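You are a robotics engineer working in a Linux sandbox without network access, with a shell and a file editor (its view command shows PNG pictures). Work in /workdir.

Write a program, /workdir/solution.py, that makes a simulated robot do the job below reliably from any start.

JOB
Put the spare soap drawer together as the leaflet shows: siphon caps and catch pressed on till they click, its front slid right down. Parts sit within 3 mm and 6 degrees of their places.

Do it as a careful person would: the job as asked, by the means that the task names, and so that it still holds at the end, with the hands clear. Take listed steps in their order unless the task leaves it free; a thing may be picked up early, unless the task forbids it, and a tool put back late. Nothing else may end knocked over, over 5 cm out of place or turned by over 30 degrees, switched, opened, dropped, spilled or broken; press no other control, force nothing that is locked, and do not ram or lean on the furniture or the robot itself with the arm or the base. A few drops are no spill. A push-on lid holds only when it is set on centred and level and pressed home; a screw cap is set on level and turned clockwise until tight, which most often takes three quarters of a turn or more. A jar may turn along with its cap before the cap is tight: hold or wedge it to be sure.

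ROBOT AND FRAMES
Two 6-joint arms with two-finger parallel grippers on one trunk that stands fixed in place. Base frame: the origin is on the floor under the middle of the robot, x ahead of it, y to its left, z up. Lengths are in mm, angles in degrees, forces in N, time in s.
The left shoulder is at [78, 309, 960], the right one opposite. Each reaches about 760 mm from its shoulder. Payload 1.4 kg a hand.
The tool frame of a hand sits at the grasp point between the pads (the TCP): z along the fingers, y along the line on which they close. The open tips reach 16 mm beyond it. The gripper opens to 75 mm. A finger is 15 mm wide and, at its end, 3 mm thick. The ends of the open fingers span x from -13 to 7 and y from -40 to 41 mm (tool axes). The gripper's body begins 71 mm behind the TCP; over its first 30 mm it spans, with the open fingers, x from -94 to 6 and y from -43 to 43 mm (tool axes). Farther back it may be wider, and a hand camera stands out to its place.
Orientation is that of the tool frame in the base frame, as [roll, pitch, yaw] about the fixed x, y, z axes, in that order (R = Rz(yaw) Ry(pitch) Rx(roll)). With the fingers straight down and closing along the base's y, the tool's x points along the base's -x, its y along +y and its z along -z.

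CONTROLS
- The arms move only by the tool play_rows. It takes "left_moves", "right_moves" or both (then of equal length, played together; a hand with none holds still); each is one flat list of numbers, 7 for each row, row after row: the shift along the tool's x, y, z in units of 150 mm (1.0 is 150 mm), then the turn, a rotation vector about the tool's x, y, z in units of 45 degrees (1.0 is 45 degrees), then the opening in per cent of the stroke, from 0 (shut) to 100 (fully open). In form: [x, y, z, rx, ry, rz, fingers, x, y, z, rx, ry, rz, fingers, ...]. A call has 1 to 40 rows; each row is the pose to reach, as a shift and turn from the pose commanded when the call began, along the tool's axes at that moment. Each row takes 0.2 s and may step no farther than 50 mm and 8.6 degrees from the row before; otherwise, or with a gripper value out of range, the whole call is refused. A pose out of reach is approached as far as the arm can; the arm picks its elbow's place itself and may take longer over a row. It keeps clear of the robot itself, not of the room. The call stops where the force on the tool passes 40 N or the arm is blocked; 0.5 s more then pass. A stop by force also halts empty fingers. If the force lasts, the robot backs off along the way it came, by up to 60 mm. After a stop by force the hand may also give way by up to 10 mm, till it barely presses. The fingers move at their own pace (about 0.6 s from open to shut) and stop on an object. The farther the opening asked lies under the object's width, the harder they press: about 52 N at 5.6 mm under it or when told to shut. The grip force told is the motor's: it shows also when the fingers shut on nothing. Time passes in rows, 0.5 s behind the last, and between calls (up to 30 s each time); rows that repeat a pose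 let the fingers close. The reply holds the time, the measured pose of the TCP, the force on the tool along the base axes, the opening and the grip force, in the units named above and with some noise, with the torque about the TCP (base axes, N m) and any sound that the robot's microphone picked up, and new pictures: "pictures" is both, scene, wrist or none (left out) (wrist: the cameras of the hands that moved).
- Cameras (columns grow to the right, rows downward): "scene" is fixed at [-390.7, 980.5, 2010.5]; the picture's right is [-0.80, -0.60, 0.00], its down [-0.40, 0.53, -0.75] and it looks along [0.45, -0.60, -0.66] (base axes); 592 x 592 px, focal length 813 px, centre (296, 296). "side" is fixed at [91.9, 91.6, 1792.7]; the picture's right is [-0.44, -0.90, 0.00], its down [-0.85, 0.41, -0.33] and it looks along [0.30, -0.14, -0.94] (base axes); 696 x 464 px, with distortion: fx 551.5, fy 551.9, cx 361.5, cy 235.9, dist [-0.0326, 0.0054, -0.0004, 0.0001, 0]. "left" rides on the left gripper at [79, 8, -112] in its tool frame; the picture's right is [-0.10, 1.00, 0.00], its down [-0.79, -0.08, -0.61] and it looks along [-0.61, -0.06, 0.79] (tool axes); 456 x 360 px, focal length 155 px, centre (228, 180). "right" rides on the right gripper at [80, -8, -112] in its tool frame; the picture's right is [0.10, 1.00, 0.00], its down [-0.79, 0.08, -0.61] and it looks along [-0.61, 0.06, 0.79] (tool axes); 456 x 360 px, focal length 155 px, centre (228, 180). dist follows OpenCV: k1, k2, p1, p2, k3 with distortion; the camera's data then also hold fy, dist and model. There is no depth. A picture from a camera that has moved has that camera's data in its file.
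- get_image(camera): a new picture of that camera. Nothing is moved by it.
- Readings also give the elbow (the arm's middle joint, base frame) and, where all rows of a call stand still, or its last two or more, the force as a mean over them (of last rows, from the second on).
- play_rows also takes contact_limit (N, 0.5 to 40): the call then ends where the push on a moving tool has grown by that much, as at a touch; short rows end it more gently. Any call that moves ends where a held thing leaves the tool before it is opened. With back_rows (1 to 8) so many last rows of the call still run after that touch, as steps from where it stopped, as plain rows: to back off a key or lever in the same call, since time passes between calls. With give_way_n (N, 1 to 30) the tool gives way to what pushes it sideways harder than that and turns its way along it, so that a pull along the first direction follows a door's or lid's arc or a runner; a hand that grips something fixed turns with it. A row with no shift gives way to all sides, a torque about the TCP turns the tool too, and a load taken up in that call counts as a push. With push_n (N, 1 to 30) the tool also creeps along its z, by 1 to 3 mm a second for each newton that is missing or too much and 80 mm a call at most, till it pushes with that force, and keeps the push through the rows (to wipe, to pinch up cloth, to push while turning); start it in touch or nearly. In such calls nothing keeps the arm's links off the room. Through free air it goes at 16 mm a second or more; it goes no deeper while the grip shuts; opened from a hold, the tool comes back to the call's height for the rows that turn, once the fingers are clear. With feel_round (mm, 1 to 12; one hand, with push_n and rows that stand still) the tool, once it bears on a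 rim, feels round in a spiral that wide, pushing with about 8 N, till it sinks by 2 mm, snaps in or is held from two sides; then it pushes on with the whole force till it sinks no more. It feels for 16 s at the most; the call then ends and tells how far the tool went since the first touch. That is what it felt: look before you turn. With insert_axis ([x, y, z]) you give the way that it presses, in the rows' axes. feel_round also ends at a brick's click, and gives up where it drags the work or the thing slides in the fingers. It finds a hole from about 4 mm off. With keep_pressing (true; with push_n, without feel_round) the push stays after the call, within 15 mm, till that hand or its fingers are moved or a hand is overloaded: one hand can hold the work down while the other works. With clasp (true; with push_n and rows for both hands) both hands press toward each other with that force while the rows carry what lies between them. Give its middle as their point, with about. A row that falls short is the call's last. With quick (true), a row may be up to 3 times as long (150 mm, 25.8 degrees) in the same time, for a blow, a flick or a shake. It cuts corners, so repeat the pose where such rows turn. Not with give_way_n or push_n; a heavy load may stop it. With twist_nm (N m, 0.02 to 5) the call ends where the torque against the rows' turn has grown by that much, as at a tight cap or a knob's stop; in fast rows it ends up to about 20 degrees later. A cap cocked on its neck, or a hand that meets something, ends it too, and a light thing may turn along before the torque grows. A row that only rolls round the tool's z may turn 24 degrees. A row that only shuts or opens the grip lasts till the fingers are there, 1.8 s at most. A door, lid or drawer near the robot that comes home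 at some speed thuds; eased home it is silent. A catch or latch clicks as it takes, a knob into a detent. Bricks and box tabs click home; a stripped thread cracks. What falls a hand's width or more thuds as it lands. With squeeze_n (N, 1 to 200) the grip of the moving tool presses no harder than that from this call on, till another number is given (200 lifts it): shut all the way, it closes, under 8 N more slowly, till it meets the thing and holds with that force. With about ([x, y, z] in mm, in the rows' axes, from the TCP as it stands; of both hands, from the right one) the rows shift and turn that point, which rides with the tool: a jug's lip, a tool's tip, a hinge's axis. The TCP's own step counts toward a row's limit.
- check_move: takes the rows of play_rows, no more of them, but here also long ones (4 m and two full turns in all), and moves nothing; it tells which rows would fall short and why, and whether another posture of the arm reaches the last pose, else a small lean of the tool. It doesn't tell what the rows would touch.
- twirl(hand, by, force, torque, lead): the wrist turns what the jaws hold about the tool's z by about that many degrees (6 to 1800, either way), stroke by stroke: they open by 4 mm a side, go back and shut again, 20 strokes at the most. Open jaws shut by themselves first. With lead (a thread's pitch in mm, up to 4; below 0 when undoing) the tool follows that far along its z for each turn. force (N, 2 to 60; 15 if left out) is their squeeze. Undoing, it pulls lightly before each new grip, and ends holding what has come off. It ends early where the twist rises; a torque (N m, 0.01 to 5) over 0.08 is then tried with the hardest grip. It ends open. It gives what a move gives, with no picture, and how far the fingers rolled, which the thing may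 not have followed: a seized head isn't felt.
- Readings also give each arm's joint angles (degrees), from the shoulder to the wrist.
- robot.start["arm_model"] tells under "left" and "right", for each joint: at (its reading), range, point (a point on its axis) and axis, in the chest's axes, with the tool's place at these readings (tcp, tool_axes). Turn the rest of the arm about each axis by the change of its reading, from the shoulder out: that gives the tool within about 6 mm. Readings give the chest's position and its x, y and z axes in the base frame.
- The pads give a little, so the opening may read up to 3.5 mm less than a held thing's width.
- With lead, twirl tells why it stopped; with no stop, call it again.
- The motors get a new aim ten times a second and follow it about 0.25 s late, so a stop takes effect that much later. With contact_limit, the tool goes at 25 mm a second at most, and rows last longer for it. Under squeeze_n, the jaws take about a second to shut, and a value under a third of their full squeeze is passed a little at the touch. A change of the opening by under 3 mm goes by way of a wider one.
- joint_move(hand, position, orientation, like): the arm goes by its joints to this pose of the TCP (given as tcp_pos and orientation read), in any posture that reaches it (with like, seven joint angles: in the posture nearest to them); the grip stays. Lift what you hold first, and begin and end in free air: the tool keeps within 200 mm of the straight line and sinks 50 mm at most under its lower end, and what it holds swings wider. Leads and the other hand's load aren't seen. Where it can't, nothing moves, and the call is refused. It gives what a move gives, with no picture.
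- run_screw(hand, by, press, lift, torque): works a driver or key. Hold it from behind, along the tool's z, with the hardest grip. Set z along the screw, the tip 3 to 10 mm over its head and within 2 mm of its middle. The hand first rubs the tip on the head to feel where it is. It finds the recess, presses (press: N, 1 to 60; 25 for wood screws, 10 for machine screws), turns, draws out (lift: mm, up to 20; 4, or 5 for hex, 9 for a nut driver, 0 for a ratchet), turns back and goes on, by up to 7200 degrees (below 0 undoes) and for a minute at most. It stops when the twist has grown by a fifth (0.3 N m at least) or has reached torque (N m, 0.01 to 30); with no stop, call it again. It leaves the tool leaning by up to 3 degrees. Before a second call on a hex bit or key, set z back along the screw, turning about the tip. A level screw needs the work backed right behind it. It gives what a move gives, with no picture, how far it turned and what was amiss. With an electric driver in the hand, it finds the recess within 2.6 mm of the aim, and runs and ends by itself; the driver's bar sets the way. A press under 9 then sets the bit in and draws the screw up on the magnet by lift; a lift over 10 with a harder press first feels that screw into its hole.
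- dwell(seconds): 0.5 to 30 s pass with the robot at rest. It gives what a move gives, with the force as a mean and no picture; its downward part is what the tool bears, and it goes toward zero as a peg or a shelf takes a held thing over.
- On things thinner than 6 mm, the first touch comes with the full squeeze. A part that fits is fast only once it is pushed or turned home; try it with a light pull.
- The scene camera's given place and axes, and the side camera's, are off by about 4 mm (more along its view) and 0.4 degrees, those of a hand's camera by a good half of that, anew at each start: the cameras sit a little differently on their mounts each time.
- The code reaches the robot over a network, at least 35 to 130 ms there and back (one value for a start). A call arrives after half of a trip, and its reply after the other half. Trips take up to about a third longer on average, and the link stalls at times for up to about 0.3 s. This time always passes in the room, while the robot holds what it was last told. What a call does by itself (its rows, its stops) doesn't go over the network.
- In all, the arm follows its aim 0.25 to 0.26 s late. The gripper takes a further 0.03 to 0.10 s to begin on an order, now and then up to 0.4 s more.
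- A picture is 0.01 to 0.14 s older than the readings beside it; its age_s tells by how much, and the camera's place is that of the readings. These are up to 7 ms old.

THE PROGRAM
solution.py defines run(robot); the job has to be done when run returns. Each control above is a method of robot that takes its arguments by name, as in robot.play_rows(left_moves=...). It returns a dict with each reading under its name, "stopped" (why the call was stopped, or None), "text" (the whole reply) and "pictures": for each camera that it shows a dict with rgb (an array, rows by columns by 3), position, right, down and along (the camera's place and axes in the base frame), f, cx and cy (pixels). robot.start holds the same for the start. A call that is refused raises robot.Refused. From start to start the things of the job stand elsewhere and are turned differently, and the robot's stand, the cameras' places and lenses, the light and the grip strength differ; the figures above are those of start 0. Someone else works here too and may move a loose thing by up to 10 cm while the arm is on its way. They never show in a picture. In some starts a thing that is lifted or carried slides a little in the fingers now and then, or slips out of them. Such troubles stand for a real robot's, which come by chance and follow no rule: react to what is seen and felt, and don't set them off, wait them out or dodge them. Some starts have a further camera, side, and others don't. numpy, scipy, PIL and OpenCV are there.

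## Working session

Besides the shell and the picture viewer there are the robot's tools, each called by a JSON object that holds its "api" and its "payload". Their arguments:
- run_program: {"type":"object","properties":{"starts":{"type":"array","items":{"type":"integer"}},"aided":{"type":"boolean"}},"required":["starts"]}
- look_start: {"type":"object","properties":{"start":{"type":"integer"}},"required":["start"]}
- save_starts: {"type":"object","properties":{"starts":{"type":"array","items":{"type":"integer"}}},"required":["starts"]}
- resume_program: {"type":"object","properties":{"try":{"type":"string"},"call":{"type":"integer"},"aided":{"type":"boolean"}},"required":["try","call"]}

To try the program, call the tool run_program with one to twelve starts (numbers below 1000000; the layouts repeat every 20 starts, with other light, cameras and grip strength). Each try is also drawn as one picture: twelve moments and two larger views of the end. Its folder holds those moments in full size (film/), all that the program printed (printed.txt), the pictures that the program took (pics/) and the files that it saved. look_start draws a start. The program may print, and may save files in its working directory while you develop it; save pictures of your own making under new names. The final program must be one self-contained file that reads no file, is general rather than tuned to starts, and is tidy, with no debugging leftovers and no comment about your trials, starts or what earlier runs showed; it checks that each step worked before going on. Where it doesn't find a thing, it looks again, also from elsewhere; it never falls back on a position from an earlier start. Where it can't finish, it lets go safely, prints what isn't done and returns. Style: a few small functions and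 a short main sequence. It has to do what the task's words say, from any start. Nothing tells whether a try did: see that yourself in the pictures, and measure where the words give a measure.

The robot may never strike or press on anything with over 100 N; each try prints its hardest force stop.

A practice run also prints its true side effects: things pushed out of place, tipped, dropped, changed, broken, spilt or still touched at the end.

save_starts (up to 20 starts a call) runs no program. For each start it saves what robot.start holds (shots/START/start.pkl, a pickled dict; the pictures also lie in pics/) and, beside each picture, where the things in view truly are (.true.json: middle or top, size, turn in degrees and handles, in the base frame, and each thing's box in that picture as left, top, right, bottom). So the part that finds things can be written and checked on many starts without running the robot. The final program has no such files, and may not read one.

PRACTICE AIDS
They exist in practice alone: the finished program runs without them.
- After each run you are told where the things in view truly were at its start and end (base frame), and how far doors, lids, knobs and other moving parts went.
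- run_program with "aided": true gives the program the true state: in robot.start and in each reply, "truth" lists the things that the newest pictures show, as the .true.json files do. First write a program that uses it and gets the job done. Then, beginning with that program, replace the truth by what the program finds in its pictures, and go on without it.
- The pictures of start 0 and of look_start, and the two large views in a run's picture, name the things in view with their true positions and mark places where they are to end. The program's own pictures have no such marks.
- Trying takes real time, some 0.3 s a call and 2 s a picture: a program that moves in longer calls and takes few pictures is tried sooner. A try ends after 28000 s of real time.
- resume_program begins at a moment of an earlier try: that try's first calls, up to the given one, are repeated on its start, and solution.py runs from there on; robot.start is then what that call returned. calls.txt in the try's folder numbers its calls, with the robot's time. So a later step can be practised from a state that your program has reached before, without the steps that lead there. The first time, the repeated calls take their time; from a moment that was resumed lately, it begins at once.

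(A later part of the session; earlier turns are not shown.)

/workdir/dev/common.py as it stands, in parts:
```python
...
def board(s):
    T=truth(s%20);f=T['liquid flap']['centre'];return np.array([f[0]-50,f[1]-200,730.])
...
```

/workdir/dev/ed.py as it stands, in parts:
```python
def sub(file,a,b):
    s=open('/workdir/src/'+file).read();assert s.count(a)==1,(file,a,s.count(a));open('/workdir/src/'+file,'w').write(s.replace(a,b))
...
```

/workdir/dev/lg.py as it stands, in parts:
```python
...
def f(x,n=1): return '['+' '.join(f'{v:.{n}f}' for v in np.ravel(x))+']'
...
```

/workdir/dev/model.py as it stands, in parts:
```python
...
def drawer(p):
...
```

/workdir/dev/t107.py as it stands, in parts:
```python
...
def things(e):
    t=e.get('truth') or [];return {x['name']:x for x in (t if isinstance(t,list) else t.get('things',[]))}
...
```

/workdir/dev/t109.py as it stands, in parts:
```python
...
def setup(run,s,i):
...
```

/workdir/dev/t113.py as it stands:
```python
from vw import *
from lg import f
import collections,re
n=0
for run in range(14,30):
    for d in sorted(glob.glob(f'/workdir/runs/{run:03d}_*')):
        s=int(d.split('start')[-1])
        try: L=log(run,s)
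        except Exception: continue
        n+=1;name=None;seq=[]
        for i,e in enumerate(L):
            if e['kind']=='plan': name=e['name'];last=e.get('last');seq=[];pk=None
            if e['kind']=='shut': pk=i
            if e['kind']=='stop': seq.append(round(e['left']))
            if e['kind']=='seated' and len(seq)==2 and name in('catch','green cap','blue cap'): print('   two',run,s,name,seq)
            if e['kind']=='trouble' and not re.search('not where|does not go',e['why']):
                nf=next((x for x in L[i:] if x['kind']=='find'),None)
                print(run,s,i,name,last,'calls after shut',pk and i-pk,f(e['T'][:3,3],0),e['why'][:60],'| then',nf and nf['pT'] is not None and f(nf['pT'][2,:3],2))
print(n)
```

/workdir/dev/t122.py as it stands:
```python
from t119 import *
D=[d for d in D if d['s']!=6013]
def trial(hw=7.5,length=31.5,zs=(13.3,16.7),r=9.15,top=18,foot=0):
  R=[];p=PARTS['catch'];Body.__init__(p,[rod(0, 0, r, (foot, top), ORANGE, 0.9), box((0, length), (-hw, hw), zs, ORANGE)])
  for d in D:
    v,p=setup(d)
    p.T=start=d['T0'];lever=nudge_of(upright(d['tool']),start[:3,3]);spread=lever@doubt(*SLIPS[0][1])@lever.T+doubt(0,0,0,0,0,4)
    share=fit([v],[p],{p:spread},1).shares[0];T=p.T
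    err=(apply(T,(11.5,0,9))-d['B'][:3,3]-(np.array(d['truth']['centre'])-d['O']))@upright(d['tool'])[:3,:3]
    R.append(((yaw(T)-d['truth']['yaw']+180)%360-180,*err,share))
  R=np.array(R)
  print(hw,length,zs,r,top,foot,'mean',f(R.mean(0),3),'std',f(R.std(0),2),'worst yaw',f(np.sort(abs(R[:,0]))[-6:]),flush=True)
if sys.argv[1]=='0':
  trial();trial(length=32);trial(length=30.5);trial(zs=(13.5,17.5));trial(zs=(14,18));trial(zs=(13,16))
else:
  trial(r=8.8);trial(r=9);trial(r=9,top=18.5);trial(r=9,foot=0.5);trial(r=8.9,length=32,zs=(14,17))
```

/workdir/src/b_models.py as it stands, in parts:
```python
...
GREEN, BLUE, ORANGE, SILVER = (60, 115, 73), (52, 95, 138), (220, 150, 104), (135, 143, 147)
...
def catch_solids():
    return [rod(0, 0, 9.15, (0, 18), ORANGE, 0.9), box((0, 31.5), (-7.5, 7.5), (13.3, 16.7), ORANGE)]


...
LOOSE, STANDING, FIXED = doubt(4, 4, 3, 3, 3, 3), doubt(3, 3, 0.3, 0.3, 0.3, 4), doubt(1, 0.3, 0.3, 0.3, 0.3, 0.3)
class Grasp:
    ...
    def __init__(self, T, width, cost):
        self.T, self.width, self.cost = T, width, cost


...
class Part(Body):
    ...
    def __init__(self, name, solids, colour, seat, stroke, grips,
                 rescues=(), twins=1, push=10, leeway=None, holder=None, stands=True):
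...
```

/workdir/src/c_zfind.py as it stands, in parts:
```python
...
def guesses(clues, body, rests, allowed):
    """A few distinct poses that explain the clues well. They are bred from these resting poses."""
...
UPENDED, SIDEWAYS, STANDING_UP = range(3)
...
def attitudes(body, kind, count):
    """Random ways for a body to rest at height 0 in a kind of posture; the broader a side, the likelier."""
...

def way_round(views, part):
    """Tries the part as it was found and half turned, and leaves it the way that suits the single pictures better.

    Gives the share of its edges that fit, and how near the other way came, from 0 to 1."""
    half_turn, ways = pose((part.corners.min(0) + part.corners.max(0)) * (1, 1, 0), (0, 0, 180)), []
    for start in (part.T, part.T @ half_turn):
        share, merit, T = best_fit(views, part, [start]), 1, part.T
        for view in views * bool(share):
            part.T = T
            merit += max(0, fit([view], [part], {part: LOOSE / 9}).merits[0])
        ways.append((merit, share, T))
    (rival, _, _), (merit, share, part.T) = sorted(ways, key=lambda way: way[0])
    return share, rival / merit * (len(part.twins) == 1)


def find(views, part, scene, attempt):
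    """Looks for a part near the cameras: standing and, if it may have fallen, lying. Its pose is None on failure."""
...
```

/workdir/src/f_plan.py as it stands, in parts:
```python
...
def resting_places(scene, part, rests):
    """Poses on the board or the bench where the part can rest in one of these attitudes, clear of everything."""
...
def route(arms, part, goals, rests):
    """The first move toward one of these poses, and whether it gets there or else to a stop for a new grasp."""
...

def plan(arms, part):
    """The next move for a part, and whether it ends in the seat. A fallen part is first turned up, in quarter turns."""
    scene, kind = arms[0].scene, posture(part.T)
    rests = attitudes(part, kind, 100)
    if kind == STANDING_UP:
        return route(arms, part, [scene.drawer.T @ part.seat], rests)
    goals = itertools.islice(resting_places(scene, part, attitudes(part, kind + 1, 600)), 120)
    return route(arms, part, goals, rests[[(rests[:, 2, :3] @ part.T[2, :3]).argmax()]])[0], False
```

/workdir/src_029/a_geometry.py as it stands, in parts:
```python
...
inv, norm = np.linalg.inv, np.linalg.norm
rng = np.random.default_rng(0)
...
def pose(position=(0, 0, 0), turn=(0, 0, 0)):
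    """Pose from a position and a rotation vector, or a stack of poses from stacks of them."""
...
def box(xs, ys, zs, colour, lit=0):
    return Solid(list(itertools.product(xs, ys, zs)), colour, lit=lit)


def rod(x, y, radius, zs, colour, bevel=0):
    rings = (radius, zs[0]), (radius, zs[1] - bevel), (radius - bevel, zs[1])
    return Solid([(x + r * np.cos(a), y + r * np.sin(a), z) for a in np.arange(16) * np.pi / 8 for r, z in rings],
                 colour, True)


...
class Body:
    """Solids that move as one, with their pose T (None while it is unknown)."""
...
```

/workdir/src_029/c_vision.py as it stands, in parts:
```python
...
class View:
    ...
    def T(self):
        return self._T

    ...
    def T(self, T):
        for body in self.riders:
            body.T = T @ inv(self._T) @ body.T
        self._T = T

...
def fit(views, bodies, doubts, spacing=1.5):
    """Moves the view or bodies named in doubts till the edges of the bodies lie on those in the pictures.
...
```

```bash
cd /workdir; diff src_029/f_plan.py src/f_plan.py; diff src_029/c_zfind.py src/c_zfind.py
```

```text
95,96c95,96
< def resting_places(scene, part, attitude):
<     """Poses on the board or the bench where the part can rest in this attitude, clear of everything."""
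---
> def resting_places(scene, part, rests):
>     """Poses on the board or the bench where the part can rest in one of these attitudes, clear of everything."""
99c99
<     for y in rng.uniform(-440, 440, 600):
---
>     for y, attitude in zip(rng.uniform(-440, 440, 600), rng.choice(rests, 600)):
108c108
< def route(arms, part, goals, attitude):
---
> def route(arms, part, goals, rests):
118c118
<     for count, T in enumerate(resting_places(arms[0].scene, part, attitude) if cost > 14 and part.stands else ()):
---
>     for count, T in enumerate(resting_places(arms[0].scene, part, rests) if cost > 14 and part.stands else ()):
132,138c132,138
<     """The next move for a part, and whether it ends in the seat. A part that has fallen over is stood up first."""
<     scene, standing = arms[0].scene, np.eye(4)
<     if not part.fallen:
<         return route(arms, part, [scene.drawer.T @ part.seat], standing)
<     sides, shares = lying_poses(part)
<     lying = sides[(np.log(shares) + 20 * sides[:, 2, :3] @ part.T[2, :3]).argmax()]
<     return route(arms, part, itertools.islice(resting_places(scene, part, standing), 40), lying)[0], False
---
>     """The next move for a part, and whether it ends in the seat. A fallen part is first turned up, in quarter turns."""
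>     scene, kind = arms[0].scene, posture(part.T)
>     rests = attitudes(part, kind, 100)
>     if kind == STANDING_UP:
>         return route(arms, part, [scene.drawer.T @ part.seat], rests)
>     goals = itertools.islice(resting_places(scene, part, attitudes(part, kind + 1, 600)), 120)
>     return route(arms, part, goals, rests[[(rests[:, 2, :3] @ part.T[2, :3]).argmax()]])[0], False
158,159c158,168
< def lying_poses(body):
<     """The ways for a body to lie on a side of its hull, at height 0, and each side's share of the hull."""
---
> UPENDED, SIDEWAYS, STANDING_UP = range(3)
> 
> 
> def posture(T):
>     return np.digitize(T[..., 2, 2], (-0.6, 0.6))
> 
> 
> def attitudes(body, kind, count):
>     """Random ways for a body to rest at height 0 in a kind of posture; the broader a side, the likelier."""
>     if kind == STANDING_UP:
>         return np.eye(4)[None]
160a170,171
>     sides = np.array([pose((0, 0, -plane[3]), Rotation.align_vectors([0, 0, -1], plane[:3])[0].as_rotvec(degrees=True))
>                       for plane in hull.equations])
162,165c173,174
<     areas = norm(np.cross(b - a, c - a), axis=1) + 1e-9
<     sides = [pose((0, 0, -plane[3]), Rotation.align_vectors([0, 0, -1], plane[:3])[0].as_rotvec(degrees=True))
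<              for plane in hull.equations]
<     return np.array(sides), areas / areas.sum()
---
>     areas = norm(np.cross(b - a, c - a), axis=1) * (posture(sides) == kind)
>     return rng.choice(sides, count, p=areas / areas.sum())
192,193c201
<     sides, shares = lying_poses(part)
<     for rests in [np.eye(4)] + [rng.choice(sides, n, p=shares)] * bool(attempt or part.failed):
---
>     for kind in [STANDING_UP] + [SIDEWAYS, UPENDED] * bool(attempt or part.failed):
195c203,204
<         poses += guesses(clues, part, pose(np.outer(levels, (0, 0, 1)), np.outer(yaws, (0, 0, 1))) @ rests, allowed)
---
>         rests = pose(np.outer(levels, (0, 0, 1)), np.outer(yaws, (0, 0, 1))) @ attitudes(part, kind, n)
>         poses += guesses(clues, part, rests, allowed)
```

```bash
cd /workdir/dev; cp ../src_029/f_plan.py ../src/f_plan.py; python - <<'E'
from ed import *
s=open('/workdir/src/f_plan.py').read();s=s[:s.index('def plan(')]+'''def plan(arms, part):
    """The next move for a part, and whether it ends in the seat. A part that has fallen over is stood up first."""
    scene, standing, way = arms[0].scene, np.eye(4), part.T[2, 2].round()
    if way == 1:
        return route(arms, part, [scene.drawer.T @ part.seat], standing)
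    lying = max(attitudes(part, way, 100), key=lambda side: side[2, :3] @ part.T[2, :3])
    return route(arms, part, itertools.islice(resting_places(scene, part, standing), 80), lying)[0], False
'''
open('/workdir/src/f_plan.py','w').write(s)
s=open('/workdir/src/c_zfind.py').read()
a,b=s.index('UPENDED, SIDEWAYS'),s.index('def way_round')
s=s[:a]+'''def attitudes(body, way, count):
    """Random poses for a body to rest in at height 0: roughly upright (way 1), on its side (0) or upside down (-1)."""
    hull = ConvexHull(body.corners)
    sides = np.array([pose((0, 0, -plane[3]), Rotation.align_vectors([0, 0, -1], plane[:3])[0].as_rotvec(degrees=True))
                      for plane in hull.equations])
    a, b, c = body.corners[hull.simplices.T]
    areas = norm(np.cross(b - a, c - a), axis=1) * (sides[:, 2, 2].round() == way)
    return rng.choice(sides, count, p=areas / areas.sum())


'''+s[b:]
open('/workdir/src/c_zfind.py','w').write(s)
sub('c_zfind.py','''    for kind in [STANDING_UP] + [SIDEWAYS, UPENDED] * bool(attempt or part.failed):
        levels, yaws = board[2, 3] + rng.choice([-10, 0, 0], n), rng.uniform(0, 360, n)
        rests = pose(np.outer(levels, (0, 0, 1)), np.outer(yaws, (0, 0, 1))) @ attitudes(part, kind, n)
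        poses += guesses(clues, part, rests, allowed)
''','''    for rests in [np.eye(4)] + [attitudes(part, way, n) for way in (1, 0, -1) if attempt or part.failed]:
        levels, yaws = board[2, 3] + rng.choice([-10, 0, 0], n), rng.uniform(0, 360, n)
        poses += guesses(clues, part, pose(np.outer(levels, (0, 0, 1)), np.outer(yaws, (0, 0, 1))) @ rests, allowed)
''')
E
cat > t127.py <<'E'
from t109 import *
for s,i in eval(sys.argv[1]):
    L,sc,views,part=setup(31,s,i);part.failed=[1];t=things(L[i]).get('release catch');t0=time.time()
    find(views,part,sc,0);print(s,'none' if part.T is None else (f(part.T[:3,3]),f(part.T[:3,2],2),f(part.T[:3,0],2)),t['centre'],t['yaw'],t['tilt'],round(time.time()-t0))
E
(python t127.py '[(6108,84),(6110,75),(6112,77)]' & python t127.py '[(6102,74),(6114,91),(6116,100),(6106,96)]'; wait)
```

```text
6108 ('[300.2 -224.8 735.1]', '[0.18 -0.37 0.91]', '[0.35 -0.84 -0.41]') [306.0, -243.0, 737.0] -68.0 30 27
6110 ('[356.5 -347.1 734.3]', '[-0.01 -0.44 0.90]', '[-0.08 -0.90 -0.44]') [357.0, -360.0, 737.0] -95.0 30 23
6112 ('[348.1 -232.9 731.5]', '[-0.32 0.31 0.90]', '[-0.64 0.63 -0.44]') [337.0, -218.0, 737.0] 135.0 30 24
6102 ('[327.7 -266.7 739.7]', '[-0.18 0.98 0.02]', '[-0.98 -0.18 -0.02]') [316.0, -263.0, 739.0] -169.0 90 26
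6114 ('[319.4 -177.3 739.6]', '[0.96 -0.28 -0.02]', '[-0.28 -0.96 -0.05]') [326.0, -193.0, 739.0] -108.0 90 24
6116 ('[283.4 -168.2 743.3]', '[0.91 -0.41 -0.02]', '[-0.41 -0.91 -0.05]') [286.0, -193.0, 739.0] -115.0 90 25
6106 ('[374.8 -153.0 730.9]', '[0.00 -0.00 1.00]', '[-0.40 -0.91 0.00]') [368.0, -170.0, 739.0] -115.0 0 22
```

```bash
cd /workdir/dev; cat > t128.py <<'E'
from t109 import *
C=[]
for run,s,i in [(31,6108,84),(31,6110,75),(31,6112,77),(31,6102,74),(31,6114,91),(31,6116,100),(31,6106,96),(29,6013,989),(29,6013,1411),(31,6102,13),(31,6104,14)]:
    L,sc,views,part=setup(run,s,i);part.failed=[1];find(views,part,sc,0);C.append((views,part.T,part,things(L[i])['release catch']['tilt']))
def trial(hw=7.5,length=31.5,zs=(13.3,16.7),r=9.15,top=18,foot=0,bev=0.9):
    R=[]
    for views,T,p,tilt in C:
        Body.__init__(p,[rod(0, 0, r, (foot, top), ORANGE, bev), box((0, length), (-hw, hw), zs, ORANGE)]);p.T=T
        fit(views,[p],{p:LOOSE/9},1);x=fit(views,[p],{p:LOOSE/16},1);R.append((x.shares[0],x.merits[0],np.degrees(np.arccos(p.T[2,2]))-tilt))
    R=np.array(R);print(hw,length,zs,r,top,foot,'share %.3f merit %.1f'%tuple(R.mean(0)[:2]),'tilt',f(R[:,2],0),flush=True)
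trial();trial(hw=7.9);trial(hw=7.2);trial(zs=(14,17));trial(zs=(14,17.5));trial(zs=(14,18));trial(zs=(14.5,18));trial(zs=(15,18));trial(zs=(13,16));trial(r=9);trial(r=8.8);trial(length=32);trial(length=31);trial(top=17.5);trial(top=18.5);trial(r=9,zs=(14,17),length=32)
E
time python t128.py
```

```text
7.5 31.5 (13.3, 16.7) 9.15 18 0 share 0.860 merit 146.6 tilt [-6 -4 -4 -3 3 -2 1 -2 -3 1 1]
7.9 31.5 (13.3, 16.7) 9.15 18 0 share 0.857 merit 146.3 tilt [-5 -4 -4 -3 3 -2 0 -2 -3 1 0]
7.2 31.5 (13.3, 16.7) 9.15 18 0 share 0.850 merit 140.8 tilt [-6 -4 -4 -2 3 -2 1 -1 -3 1 1]
7.5 31.5 (14, 17) 9.15 18 0 share 0.856 merit 145.0 tilt [-6 -4 -4 -2 3 -2 1 -2 -3 1 1]
7.5 31.5 (14, 17.5) 9.15 18 0 share 0.870 merit 147.6 tilt [-6 -4 -4 -2 3 -2 1 -2 -3 0 1]
7.5 31.5 (14, 18) 9.15 18 0 share 0.894 merit 148.7 tilt [-6 -4 -4 -2 3 -2 1 -2 -3 0 1]
7.5 31.5 (14.5, 18) 9.15 18 0 share 0.889 merit 147.3 tilt [-6 -4 -4 -2 3 -2 1 -1 -3 0 1]
7.5 31.5 (15, 18) 9.15 18 0 share 0.870 merit 140.7 tilt [-6 -4 -4 -1 3 -2 1 -1 -3 0 0]
7.5 31.5 (13, 16) 9.15 18 0 share 0.848 merit 141.8 tilt [-6 -5 -4 -3 3 -2 1 -2 -3 1 1]
7.5 31.5 (13.3, 16.7) 9 18 0 share 0.863 merit 147.8 tilt [-6 -4 -3 -3 3 -2 0 -2 -3 1 1]
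7.5 31.5 (13.3, 16.7) 8.8 18 0 share 0.857 merit 143.0 tilt [-6 -5 -3 -2 3 -2 0 -2 -3 0 0]
7.5 32 (13.3, 16.7) 9.15 18 0 share 0.853 merit 144.3 tilt [-6 -4 -4 -3 3 -2 1 -2 -3 1 1]
7.5 31 (13.3, 16.7) 9.15 18 0 share 0.863 merit 146.3 tilt [-6 -5 -3 -3 3 -2 1 -2 -3 1 1]
7.5 31.5 (13.3, 16.7) 9.15 17.5 0 share 0.867 merit 149.3 tilt [-5 -4 -4 -3 3 -2 1 -2 -3 1 1]
7.5 31.5 (13.3, 16.7) 9.15 18.5 0 share 0.852 merit 144.1 tilt [-6 -5 -4 -3 3 -2 1 -2 -3 1 1]
7.5 32 (14, 17) 9 18 0 share 0.849 merit 142.6 tilt [-6 -4 -4 -2 3 -2 0 -1 -3 0 1]
real	4m25.007s
user	4m2.334s
sys	0m22.390s
```

```bash
cd /workdir/dev; python - <<'E'
s=open('t122.py').read();s=s[:s.index("if sys.argv")]+'''if sys.argv[1]=='0':
  trial(7.5,31.3,(14,17.7),9.05,17.7);trial(7.6,31.3,(14,17.7),9.05,17.7);trial(7.4,31.3,(14,17.7),9.05,17.7)
else:
  trial(7.5,31.5,(14,18),9,18);trial(7.5,31.5,(14,17.6),9,17.6);trial(7.5,31,(14,17.7),9,17.7)
'''
open('t122.py','w').write(s)
E
(python t122.py 0 & python t122.py 1; wait)
```

```text
7.5 31.3 (14, 17.7) 9.05 17.7 0 mean [0.191 0.882 -0.151 -0.075 0.793] std [1.08 1.14 0.61 1.19 0.08] worst yaw [2.7 2.8 3.0 3.5 4.8 5.0]
7.5 31.5 (14, 18) 9 18 0 mean [0.238 0.869 -0.144 -0.134 0.790] std [1.09 1.12 0.62 1.17 0.08] worst yaw [2.7 2.8 3.4 3.7 4.8 4.9]
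7.5 31.5 (14, 17.6) 9 17.6 0 mean [0.225 0.940 -0.147 -0.064 0.791] std [1.10 1.08 0.61 1.18 0.08] worst yaw [2.7 2.8 3.2 3.5 4.9 5.0]
7.6 31.3 (14, 17.7) 9.05 17.7 0 mean [0.260 0.899 -0.149 -0.092 0.792] std [1.09 1.13 0.60 1.19 0.08] worst yaw [2.6 2.8 3.4 3.7 4.8 4.8]
7.5 31 (14, 17.7) 9 17.7 0 mean [0.152 0.760 -0.156 -0.071 0.792] std [1.09 1.15 0.60 1.17 0.08] worst yaw [2.5 2.6 2.7 3.5 4.9 5.0]
7.4 31.3 (14, 17.7) 9.05 17.7 0 mean [0.159 0.870 -0.144 -0.066 0.793] std [1.12 1.15 0.60 1.18 0.08] worst yaw [2.6 2.8 3.7 3.7 4.9 4.9]
```

```bash
cd /workdir/dev; python - <<'E'
from ed import *
sub('b_models.py','[rod(0, 0, 9.15, (0, 18), ORANGE, 0.9), box((0, 31.5), (-7.5, 7.5), (13.3, 16.7), ORANGE)]','[rod(0, 0, 9, (0, 17.7), ORANGE, 0.9), box((0, 31.2), (-7.5, 7.5), (14, 17.7), ORANGE)]')
E
cd /workdir; dev/mk.sh; rm -rf src_032; cp -r src src_032
```

```text
(no output)
```

{"api": "run_program", "payload": {"starts": [6102,6204,6205,6207,6208,6210,6211,6212,6213,6215,6218,6219], "aided": true}}

```text
start 6102: the program ran to its end; ended at 832 s after 533 calls; force stops 0; side effects: none; picture: runs/032_start6102/film.png
truly, at the start (base frame, mm): softener cover middle [262.0, 68.0, 741.0], turned 81.0 degrees; liquid flap middle [435.0, 120.0, 767.0], turned -90.0 degrees; lint comb middle [435.0, 195.0, 767.0], turned -90.0 degrees; drawer front middle [383.0, -377.0, 769.0], turned 98.0 degrees; blue siphon cap middle [455.0, -280.0, 764.0], turned -90.0 degrees; green siphon cap middle [390.0, -280.0, 764.0], turned -90.0 degrees; release catch middle [317.0, -280.0, 739.0], turned 144.0 degrees; spare soap drawer middle [385.0, -72.0, 762.0], turned -90.0 degrees; dark work board middle [385.0, -80.0, 734.0], turned -90.0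 degrees; drawer leaflet middle [658.0, -27.0, 853.0], turned -88.0 degrees
truly, at the end (base frame, mm): softener cover middle [422.0, -135.0, 790.0], turned -90.0 degrees; liquid flap middle [359.0, -101.0, 771.0], turned -90.0 degrees; lint comb middle [358.0, 19.0, 771.0], turned -90.0 degrees; drawer front middle [387.0, -208.0, 770.0], turned -90.0 degrees; blue siphon cap middle [422.0, -105.0, 772.0], turned -59.0 degrees; green siphon cap middle [422.0, -20.0, 772.0], turned -44.0 degrees; release catch middle [422.0, 33.0, 794.0], turned -90.0 degrees; spare soap drawer middle [385.0, -72.0, 762.0], turned -90.0 degrees; dark work board middle [385.0, -80.0, 734.0], turned -90.0 degrees

start 6204: the program ran to its end; ended at 885 s after 582 calls; force stops 0; side effects: none; picture: runs/032_start6204/film.png
truly, at the start (base frame, mm): softener cover middle [335.0, 277.0, 740.0], turned -64.0 degrees; liquid flap middle [385.0, 120.0, 767.0], turned -90.0 degrees; lint comb middle [385.0, 195.0, 767.0], turned -90.0 degrees; drawer front middle [335.0, -364.0, 769.0], turned -90.0 degrees; blue siphon cap middle [405.0, -280.0, 764.0], turned -90.0 degrees; green siphon cap middle [340.0, -280.0, 764.0], turned -90.0 degrees; release catch middle [295.0, -274.0, 739.0], turned 143.0 degrees; spare soap drawer middle [335.0, -71.0, 762.0], turned -90.0 degrees; dark work board middle [335.0, -80.0, 734.0], turned -90.0 degrees; drawer leaflet middle [613.0, -57.0, 853.0], turned -80.0 degrees
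truly, at the end (base frame, mm): softener cover middle [373.0, -136.0, 790.0], turned -90.0 degrees; liquid flap middle [310.0, -101.0, 771.0], turned -90.0 degrees; lint comb middle [310.0, 19.0, 771.0], turned -90.0 degrees; drawer front middle [337.0, -208.0, 770.0], turned -90.0 degrees; blue siphon cap middle [373.0, -106.0, 772.0], turned -60.0 degrees; green siphon cap middle [373.0, -21.0, 772.0], turned -45.0 degrees; release catch middle [373.0, 32.0, 794.0], turned -90.0 degrees; spare soap drawer middle [336.0, -72.0, 762.0], turned -90.0 degrees; dark work board middle [335.0, -80.0, 734.0], turned -90.0 degrees
truly, parts that move: brown mailer right inner wall turns from 90 (shut) to 0 (open) degrees: 0 at the start, 0 to 0 on the way, 0 at the end

start 6205: the program ran to its end; ended at 895 s after 554 calls; force stops 0; side effects: none; picture: runs/032_start6205/film.png
truly, at the start (base frame, mm): softener cover middle [504.0, 384.0, 734.0], turned 163.0 degrees; liquid flap middle [485.0, 220.0, 767.0], turned -90.0 degrees; lint comb middle [485.0, 295.0, 767.0], turned -90.0 degrees; drawer front middle [435.0, -264.0, 769.0], turned -90.0 degrees; blue siphon cap middle [488.0, -200.0, 764.0], turned -48.0 degrees; green siphon cap middle [440.0, -180.0, 764.0], turned -90.0 degrees; release catch middle [365.0, -186.0, 739.0], turned -90.0 degrees; spare soap drawer middle [435.0, 29.0, 762.0], turned -90.0 degrees; dark work board middle [435.0, 20.0, 734.0], turned -90.0 degrees; drawer leaflet middle [697.0, 80.0, 853.0], turned -98.0 degrees
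truly, at the end (base frame, mm): softener cover middle [475.0, -34.0, 790.0], turned -90.0 degrees; liquid flap middle [411.0, 0.0, 771.0], turned -90.0 degrees; lint comb middle [409.0, 120.0, 771.0], turned -90.0 degrees; drawer front middle [438.0, -107.0, 770.0], turned -90.0 degrees; blue siphon cap middle [474.0, -4.0, 772.0], turned -27.0 degrees; green siphon cap middle [473.0, 81.0, 772.0], turned -60.0 degrees; release catch middle [473.0, 133.0, 794.0], turned -91.0 degrees

start 6207: the program ran to its end; ended at 974 s after 595 calls; force stops 0; side effects: none; picture: runs/032_start6207/film.png
truly, at the start (base frame, mm): softener cover middle [468.0, 407.0, 741.0], turned 165.0 degrees; liquid flap middle [435.0, 270.0, 767.0], turned -90.0 degrees; lint comb middle [435.0, 345.0, 767.0], turned -90.0 degrees; drawer front middle [392.0, -230.0, 769.0], turned -147.0 degrees; blue siphon cap middle [455.0, -130.0, 764.0], turned -90.0 degrees; green siphon cap middle [390.0, -130.0, 764.0], turned -90.0 degrees; release catch middle [315.0, -136.0, 739.0], turned -90.0 degrees; spare soap drawer middle [385.0, 79.0, 762.0], turned -90.0 degrees; dark work board middle [385.0, 70.0, 734.0], turned -90.0 degrees; drawer leaflet middle [661.0, 62.0, 853.0], turned -85.0 degrees
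truly, at the end (base frame, mm): softener cover middle [422.0, 16.0, 790.0], turned -90.0 degrees; liquid flap middle [359.0, 50.0, 771.0], turned -90.0 degrees; lint comb middle [358.0, 171.0, 771.0], turned -90.0 degrees; drawer front middle [386.0, -57.0, 770.0], turned -90.0 degrees; blue siphon cap middle [422.0, 46.0, 772.0], turned -76.0 degrees; green siphon cap middle [422.0, 131.0, 772.0], turned -75.0 degrees; release catch middle [422.0, 183.0, 794.0], turned -89.0 degrees; spare soap drawer middle [385.0, 79.0, 762.0], turned -90.0 degrees; dark work board middle [385.0, 70.0, 734.0], turned -90.0 degrees

start 6208: the program ran to its end; ended at 931 s after 584 calls; force stops 0; side effects: none; picture: runs/032_start6208/film.png
truly, at the start (base frame, mm): softener cover middle [236.0, 14.0, 734.0], turned 90.0 degrees; liquid flap middle [435.0, 170.0, 767.0], turned -90.0 degrees; lint comb middle [435.0, 245.0, 767.0], turned -90.0 degrees; drawer front middle [385.0, -314.0, 769.0], turned -90.0 degrees; blue siphon cap middle [455.0, -230.0, 764.0], turned -90.0 degrees; green siphon cap middle [390.0, -230.0, 764.0], turned -90.0 degrees; release catch middle [315.0, -237.0, 739.0], turned -90.0 degrees; spare soap drawer middle [385.0, -22.0, 762.0], turned -90.0 degrees; dark work board middle [385.0, -30.0, 734.0], turned -90.0 degrees
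truly, at the end (base frame, mm): softener cover middle [422.0, -83.0, 790.0], turned -91.0 degrees; liquid flap middle [359.0, -50.0, 771.0], turned -90.0 degrees; lint comb middle [358.0, 71.0, 771.0], turned -90.0 degrees; drawer front middle [386.0, -157.0, 770.0], turned -90.0 degrees; blue siphon cap middle [422.0, -54.0, 772.0], turned -75.0 degrees; green siphon cap middle [422.0, 31.0, 772.0], turned -59.0 degrees; release catch middle [422.0, 83.0, 794.0], turned -91.0 degrees

start 6210: the program ran to its end; ended at 938 s after 590 calls; force stops 0; side effects: none; picture: runs/032_start6210/film.png
truly, at the start (base frame, mm): softener cover middle [432.0, 218.0, 740.0], turned -22.0 degrees; liquid flap middle [485.0, 70.0, 767.0], turned -90.0 degrees; lint comb middle [485.0, 145.0, 767.0], turned -90.0 degrees; drawer front middle [435.0, -414.0, 769.0], turned -90.0 degrees; blue siphon cap middle [505.0, -330.0, 764.0], turned -90.0 degrees; green siphon cap middle [412.0, -334.0, 764.0], turned -76.0 degrees; release catch middle [365.0, -337.0, 739.0], turned -90.0 degrees
truly, at the end (base frame, mm): softener cover middle [473.0, -184.0, 790.0], turned -90.0 degrees; liquid flap middle [410.0, -150.0, 771.0], turned -90.0 degrees; lint comb middle [410.0, -31.0, 771.0], turned -90.0 degrees; drawer front middle [436.0, -258.0, 770.0], turned -90.0 degrees; blue siphon cap middle [473.0, -155.0, 772.0], turned -76.0 degrees; green siphon cap middle [473.0, -70.0, 772.0], turned -42.0 degrees; release catch middle [472.0, -18.0, 794.0], turned -90.0 degrees; spare soap drawer middle [436.0, -122.0, 762.0], turned -90.0 degrees; dark work board middle [435.0, -130.0, 734.0], turned -90.0 degrees

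start 6211: the program ran to its end; ended at 973 s after 586 calls; force stops 0; side effects: none; picture: runs/032_start6211/film.png
truly, at the start (base frame, mm): softener cover middle [270.0, 316.0, 747.0], turned -74.0 degrees; liquid flap middle [385.0, 220.0, 767.0], turned -90.0 degrees; lint comb middle [385.0, 295.0, 767.0], turned -90.0 degrees; drawer front middle [342.0, -264.0, 769.0], turned 96.0 degrees; blue siphon cap middle [405.0, -180.0, 764.0], turned -90.0 degrees; green siphon cap middle [340.0, -180.0, 764.0], turned -90.0 degrees; release catch middle [278.0, -176.0, 739.0], turned 171.0 degrees; spare soap drawer middle [335.0, 29.0, 762.0], turned -90.0 degrees; dark work board middle [335.0, 20.0, 734.0], turned -90.0 degrees; drawer leaflet middle [597.0, -96.0, 853.0], turned -95.0 degrees
truly, at the end (base frame, mm): softener cover middle [372.0, -34.0, 790.0], turned -90.0 degrees; liquid flap middle [309.0, 0.0, 771.0], turned -90.0 degrees; lint comb middle [309.0, 120.0, 771.0], turned -90.0 degrees; drawer front middle [336.0, -107.0, 770.0], turned -90.0 degrees; blue siphon cap middle [372.0, -5.0, 772.0], turned -59.0 degrees; green siphon cap middle [372.0, 80.0, 772.0], turned -60.0 degrees; release catch middle [372.0, 133.0, 794.0], turned -90.0 degrees

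start 6212: the program ran to its end; ended at 823 s after 501 calls; force stops 0; side effects: none; picture: runs/032_start6212/film.png
truly, at the start (base frame, mm): softener cover middle [332.0, 321.0, 741.0], turned -61.0 degrees; liquid flap middle [435.0, 170.0, 767.0], turned -90.0 degrees; lint comb middle [435.0, 245.0, 767.0], turned -90.0 degrees; drawer front middle [385.0, -314.0, 769.0], turned -90.0 degrees; blue siphon cap middle [455.0, -230.0, 764.0], turned -90.0 degrees; green siphon cap middle [390.0, -230.0, 764.0], turned -90.0 degrees; release catch middle [348.0, -237.0, 739.0], turned 121.0 degrees; spare soap drawer middle [385.0, -21.0, 762.0], turned -90.0 degrees; dark work board middle [385.0, -30.0, 734.0], turned -90.0 degrees; drawer leaflet middle [656.0, -113.0, 853.0], turned -91.0 degrees
truly, at the end (base frame, mm): softener cover middle [423.0, -86.0, 790.0], turned -90.0 degrees; liquid flap middle [359.0, -51.0, 771.0], turned -90.0 degrees; lint comb middle [359.0, 69.0, 771.0], turned -90.0 degrees; drawer front middle [387.0, -158.0, 770.0], turned -90.0 degrees; blue siphon cap middle [423.0, -55.0, 772.0], turned -74.0 degrees; green siphon cap middle [422.0, 30.0, 772.0], turned -60.0 degrees; release catch middle [422.0, 82.0, 794.0], turned -90.0 degrees

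start 6213: the program ran to its end; ended at 1029 s after 655 calls; force stops 0; side effects: none; picture: runs/032_start6213/film.png
truly, at the start (base frame, mm): softener cover middle [522.0, 287.0, 740.0], turned 122.0 degrees; liquid flap middle [485.0, 120.0, 767.0], turned -90.0 degrees; lint comb middle [485.0, 195.0, 767.0], turned -90.0 degrees; drawer front middle [435.0, -364.0, 769.0], turned -90.0 degrees; blue siphon cap middle [505.0, -280.0, 764.0], turned -90.0 degrees; green siphon cap middle [440.0, -280.0, 764.0], turned -90.0 degrees; release catch middle [389.0, -288.0, 739.0], turned 29.0 degrees
truly, at the end (base frame, mm): softener cover middle [473.0, -135.0, 790.0], turned -90.0 degrees; liquid flap middle [409.0, -101.0, 771.0], turned -90.0 degrees; lint comb middle [409.0, 19.0, 771.0], turned -90.0 degrees; drawer front middle [436.0, -208.0, 770.0], turned -90.0 degrees; blue siphon cap middle [472.0, -105.0, 772.0], turned -60.0 degrees; green siphon cap middle [472.0, -20.0, 772.0], turned -59.0 degrees; release catch middle [472.0, 32.0, 794.0], turned -90.0 degrees

start 6215: the program ran to its end; ended at 1330 s after 811 calls; force stops 0; side effects: none; picture: runs/032_start6215/film.png
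truly, at the start (base frame, mm): softener cover middle [285.0, 340.0, 751.0], turned -77.0 degrees; liquid flap middle [385.0, 270.0, 767.0], turned -90.0 degrees; lint comb middle [385.0, 345.0, 767.0], turned -90.0 degrees; drawer front middle [347.0, -240.0, 769.0], turned 84.0 degrees; blue siphon cap middle [405.0, -130.0, 764.0], turned -90.0 degrees; green siphon cap middle [359.0, -113.0, 764.0], turned 154.0 degrees; release catch middle [265.0, -136.0, 739.0], turned -90.0 degrees; spare soap drawer middle [335.0, 79.0, 762.0], turned -90.0 degrees; dark work board middle [335.0, 70.0, 734.0], turned -90.0 degrees; drawer leaflet middle [615.0, 114.0, 853.0], turned -102.0 degrees
truly, at the end (base frame, mm): softener cover middle [357.0, 7.0, 790.0], turned -89.0 degrees; liquid flap middle [292.0, 39.0, 771.0], turned -89.0 degrees; lint comb middle [289.0, 159.0, 771.0], turned -89.0 degrees; drawer front middle [322.0, -68.0, 770.0], turned -89.0 degrees; blue siphon cap middle [356.0, 36.0, 772.0], turned -74.0 degrees; green siphon cap middle [354.0, 121.0, 772.0], turned 171.0 degrees; release catch middle [352.0, 173.0, 794.0], turned -90.0 degrees; spare soap drawer middle [318.0, 69.0, 762.0], turned -89.0 degrees; dark work board middle [335.0, 70.0, 734.0], turned -90.0 degrees

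start 6218: the program ran to its end; ended at 830 s after 537 calls; force stops 0; side effects: none; picture: runs/032_start6218/film.png
truly, at the start (base frame, mm): softener cover middle [403.0, 223.0, 739.0], turned -10.0 degrees; liquid flap middle [385.0, 70.0, 767.0], turned -90.0 degrees; lint comb middle [385.0, 145.0, 767.0], turned -90.0 degrees; drawer front middle [335.0, -414.0, 769.0], turned -90.0 degrees; blue siphon cap middle [405.0, -330.0, 764.0], turned -90.0 degrees; green siphon cap middle [340.0, -330.0, 764.0], turned -90.0 degrees; release catch middle [265.0, -337.0, 739.0], turned -90.0 degrees; spare soap drawer middle [335.0, -122.0, 762.0], turned -90.0 degrees; dark work board middle [335.0, -130.0, 734.0], turned -90.0 degrees; drawer leaflet middle [604.0, -56.0, 853.0], turned -93.0 degrees
truly, at the end (base frame, mm): softener cover middle [373.0, -187.0, 790.0], turned -90.0 degrees; liquid flap middle [310.0, -151.0, 771.0], turned -90.0 degrees; lint comb middle [309.0, -31.0, 771.0], turned -90.0 degrees; drawer front middle [336.0, -260.0, 770.0], turned -90.0 degrees; blue siphon cap middle [373.0, -157.0, 772.0], turned -60.0 degrees; green siphon cap middle [373.0, -72.0, 772.0], turned -61.0 degrees; release catch middle [373.0, -19.0, 794.0], turned -90.0 degrees; spare soap drawer middle [336.0, -123.0, 762.0], turned -90.0 degrees; dark work board middle [335.0, -130.0, 734.0], turned -90.0 degrees

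start 6219: the program ran to its end; ended at 1485 s after 873 calls; force stops 0; side effects: none; picture: runs/032_start6219/film.png
truly, at the start (base frame, mm): softener cover middle [282.0, 140.0, 750.0], turned -121.0 degrees; liquid flap middle [435.0, 120.0, 767.0], turned -90.0 degrees; lint comb middle [435.0, 195.0, 767.0], turned -90.0 degrees; drawer front middle [402.0, -377.0, 769.0], turned -58.0 degrees; blue siphon cap middle [455.0, -280.0, 764.0], turned -90.0 degrees; green siphon cap middle [390.0, -280.0, 764.0], turned -90.0 degrees; release catch middle [352.0, -262.0, 739.0], turned 109.0 degrees; spare soap drawer middle [385.0, -71.0, 762.0], turned -90.0 degrees; dark work board middle [385.0, -80.0, 734.0], turned -90.0 degrees
truly, at the end (base frame, mm): softener cover middle [424.0, -135.0, 790.0], turned -90.0 degrees; liquid flap middle [360.0, -101.0, 771.0], turned -90.0 degrees; lint comb middle [359.0, 20.0, 771.0], turned -90.0 degrees; drawer front middle [387.0, -208.0, 770.0], turned -90.0 degrees; blue siphon cap middle [423.0, -105.0, 772.0], turned -60.0 degrees; green siphon cap middle [423.0, -20.0, 772.0], turned -45.0 degrees; release catch middle [423.0, 33.0, 794.0], turned -90.0 degrees; spare soap drawer middle [386.0, -72.0, 762.0], turned -90.0 degrees; dark work board middle [385.0, -80.0, 734.0], turned -90.0 degrees
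```

```bash
cd /workdir/dev; python lg.py 32 6215,6219 2>&1 | cut -c1-260; cat /workdir/runs/032_*/printed.txt | head; python t113.py 32 2>&1 | tail -30
```

```text
== start 6215 t 1330 cpu 180
 <3 board 0.75> F11green:0.78 F12blue :0.82 F14catch:0.90 F15front:0.82?0.72 F24cover:0.96t7
#27 green l4: s96:-0.3*
#106 blue  r4: s181:0.9*
#192 cover l4: s265:8.0 s300:-1.0
#311 comb l3: s382:-0.0
#391 flap l3: s471:-0.9
#481 catch l4: <506 ground 0.4 F4> s545:-0.5*
#554 front r5 STOP:
#602 front r5: (left the629) TROUBLE630 stopped in row 1 (right hand): the held thing left the tool; the commanded pose is now the F643front:0.85
#646 front r8: P674[-5.0 -1.0 -4.1] s697:60.9 s714:60.9 s747:26.3 L756[0.7 0.6][-4.4 3.0 -6.7]!2 s764:53.5 L772[0.7 0.6][-5.1 -0.7 -1.6]!2 s785:48.4 s820:30.4 s839:54.4 s859:56.9 TROUBLE861 it does not go in F886front:0.85
#889 front r11: G925[-1.5 4.8 -2.3] s947:54.1 s987:0.3
== start 6219 t 1485 cpu 271
 <2 board 0.78> F10green:0.82 F11blue :0.74 F13catch:0.95?0.81 F14front:0.84 F23cover:0.96t16 F33catch:0.87
#36 green r4: s111:-0.5*
#122 blue  r3: s195:-2.0*
#206 cover l9: s287:-1.3
#298 comb l3: s381:0.6
#391 flap l4: s471:-1.0
#482 catch r11: <505 ground 0.3 F1> s544:10.1 s560:10.0 P569[1.9 0.1 7.3] s583:10.5 s604:9.6 s627:9.7 s649:9.7 s672:10.2 s695:9.9 TROUBLE697 it does not go in F727catch:0.91?0.78
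#730 catch r15: <751 ground 6.8 F5> U783[-1.2 -0.9 -3.1] U787[-0.7 1.2 -5.1] TROUBLE788 the hand is caught on something F817catch:0.91?0.86 F835catch:0.93
#838 catch r19 STOP: <859 ground 2.0 F4>
#890 catch r4: <914 ground 1.4 F6> s956:-0.8*
#966 front r5: s1047:1.4
25 10 263 blue cap True calls after shut 5 [497 -336 832] dev drop | then [-0.83 0.55 0.06]
25 12 54 green cap True calls after shut 5 [386 -240 836] dev drop | then [-0.18 0.98 -0.10]
25 12 300 blue cap True calls after shut 5 [448 -240 835] dev drop | then [0.20 0.98 0.03]
25 14 54 green cap True calls after shut 5 [385 -177 845] dev drop | then [-0.19 -0.98 -0.10]
25 14 207 green cap True calls after shut None [405 194 801] a finger came down on something | then [-0.00 0.00 1.00]
25 14 236 green cap True calls after shut None [420 191 802] a finger came down on something | then [0.03 -0.06 1.00]
25 14 706 green cap True calls after shut 1 [417 167 797] the fingers missed it | then [0.00 -0.00 1.00]
25 9 60 green cap True calls after shut 5 [384 -226 844] dev drop | then [0.55 0.83 -0.11]
25 9 231 green cap True calls after shut 1 [391 147 793] the fingers missed it | then [-0.04 -0.21 0.98]
25 9 272 green cap True calls after shut 1 [409 159 784] the fingers missed it | then [-0.00 0.00 1.00]
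26 14 59 green cap True calls after shut 5 [383 -178 841] dev drop | then [-0.97 -0.20 -0.11]
26 15 62 green cap True calls after shut 5 [355 -109 825] dev drop | then False
26 16 62 green cap True calls after shut 5 [338 -176 847] dev drop | then [-0.19 -0.98 0.03]
26 17 55 green cap True calls after shut 5 [359 -186 838] dev drop | then [0.00 0.00 1.00]
26 18 53 green cap True calls after shut 5 [332 -326 845] dev drop | then [-0.50 0.86 -0.01]
26 9 58 green cap True calls after shut 5 [381 -229 845] dev drop | then [-0.53 0.84 -0.12]
27 3007 569 catch True calls after shut None [318 -115 757] the hand is caught on something | then False
27 3020 672 catch True calls after shut 38 [524 49 832] out of reach | then None
27 3021 612 front True calls after shut 4 [379 -370 902] stopped in row 1 (right hand): the held thing left the tool; | then [0.00 -0.00 1.00]
28 5004 502 catch True calls after shut None [304 -281 753] the hand is caught on something | then [0.00 -0.00 1.00]
   two 28 5014 catch [8, -1]
28 5015 579 front False calls after shut None [420 -265 804] a finger came down on something | then [-0.00 0.00 1.00]
   two 28 5016 catch [8, -1]
29 6000 652 catch True calls after shut 40 [524 50 833] out of reach | then None
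29 6004 278 cover True calls after shut 58 [372 -137 825] out of reach | then [0.00 0.05 1.00]
29 6007 229 cover False calls after shut 5 [394 475 780] stopped in row 7 (left hand): the held thing left the tool;  | then [0.00 0.00 1.00]
29 6013 247 cover False calls after shut 4 [504 277 854] stopped in row 3 (left hand): the held thing left the tool;  | then [-0.07 0.05 1.00]
29 6013 662 catch True calls after shut None [290 146 746] the hand is caught on something | then [0.00 0.00 1.00]
29 6013 1870 catch True calls after shut 1 [452 243 750] the fingers missed it | then None
104
```

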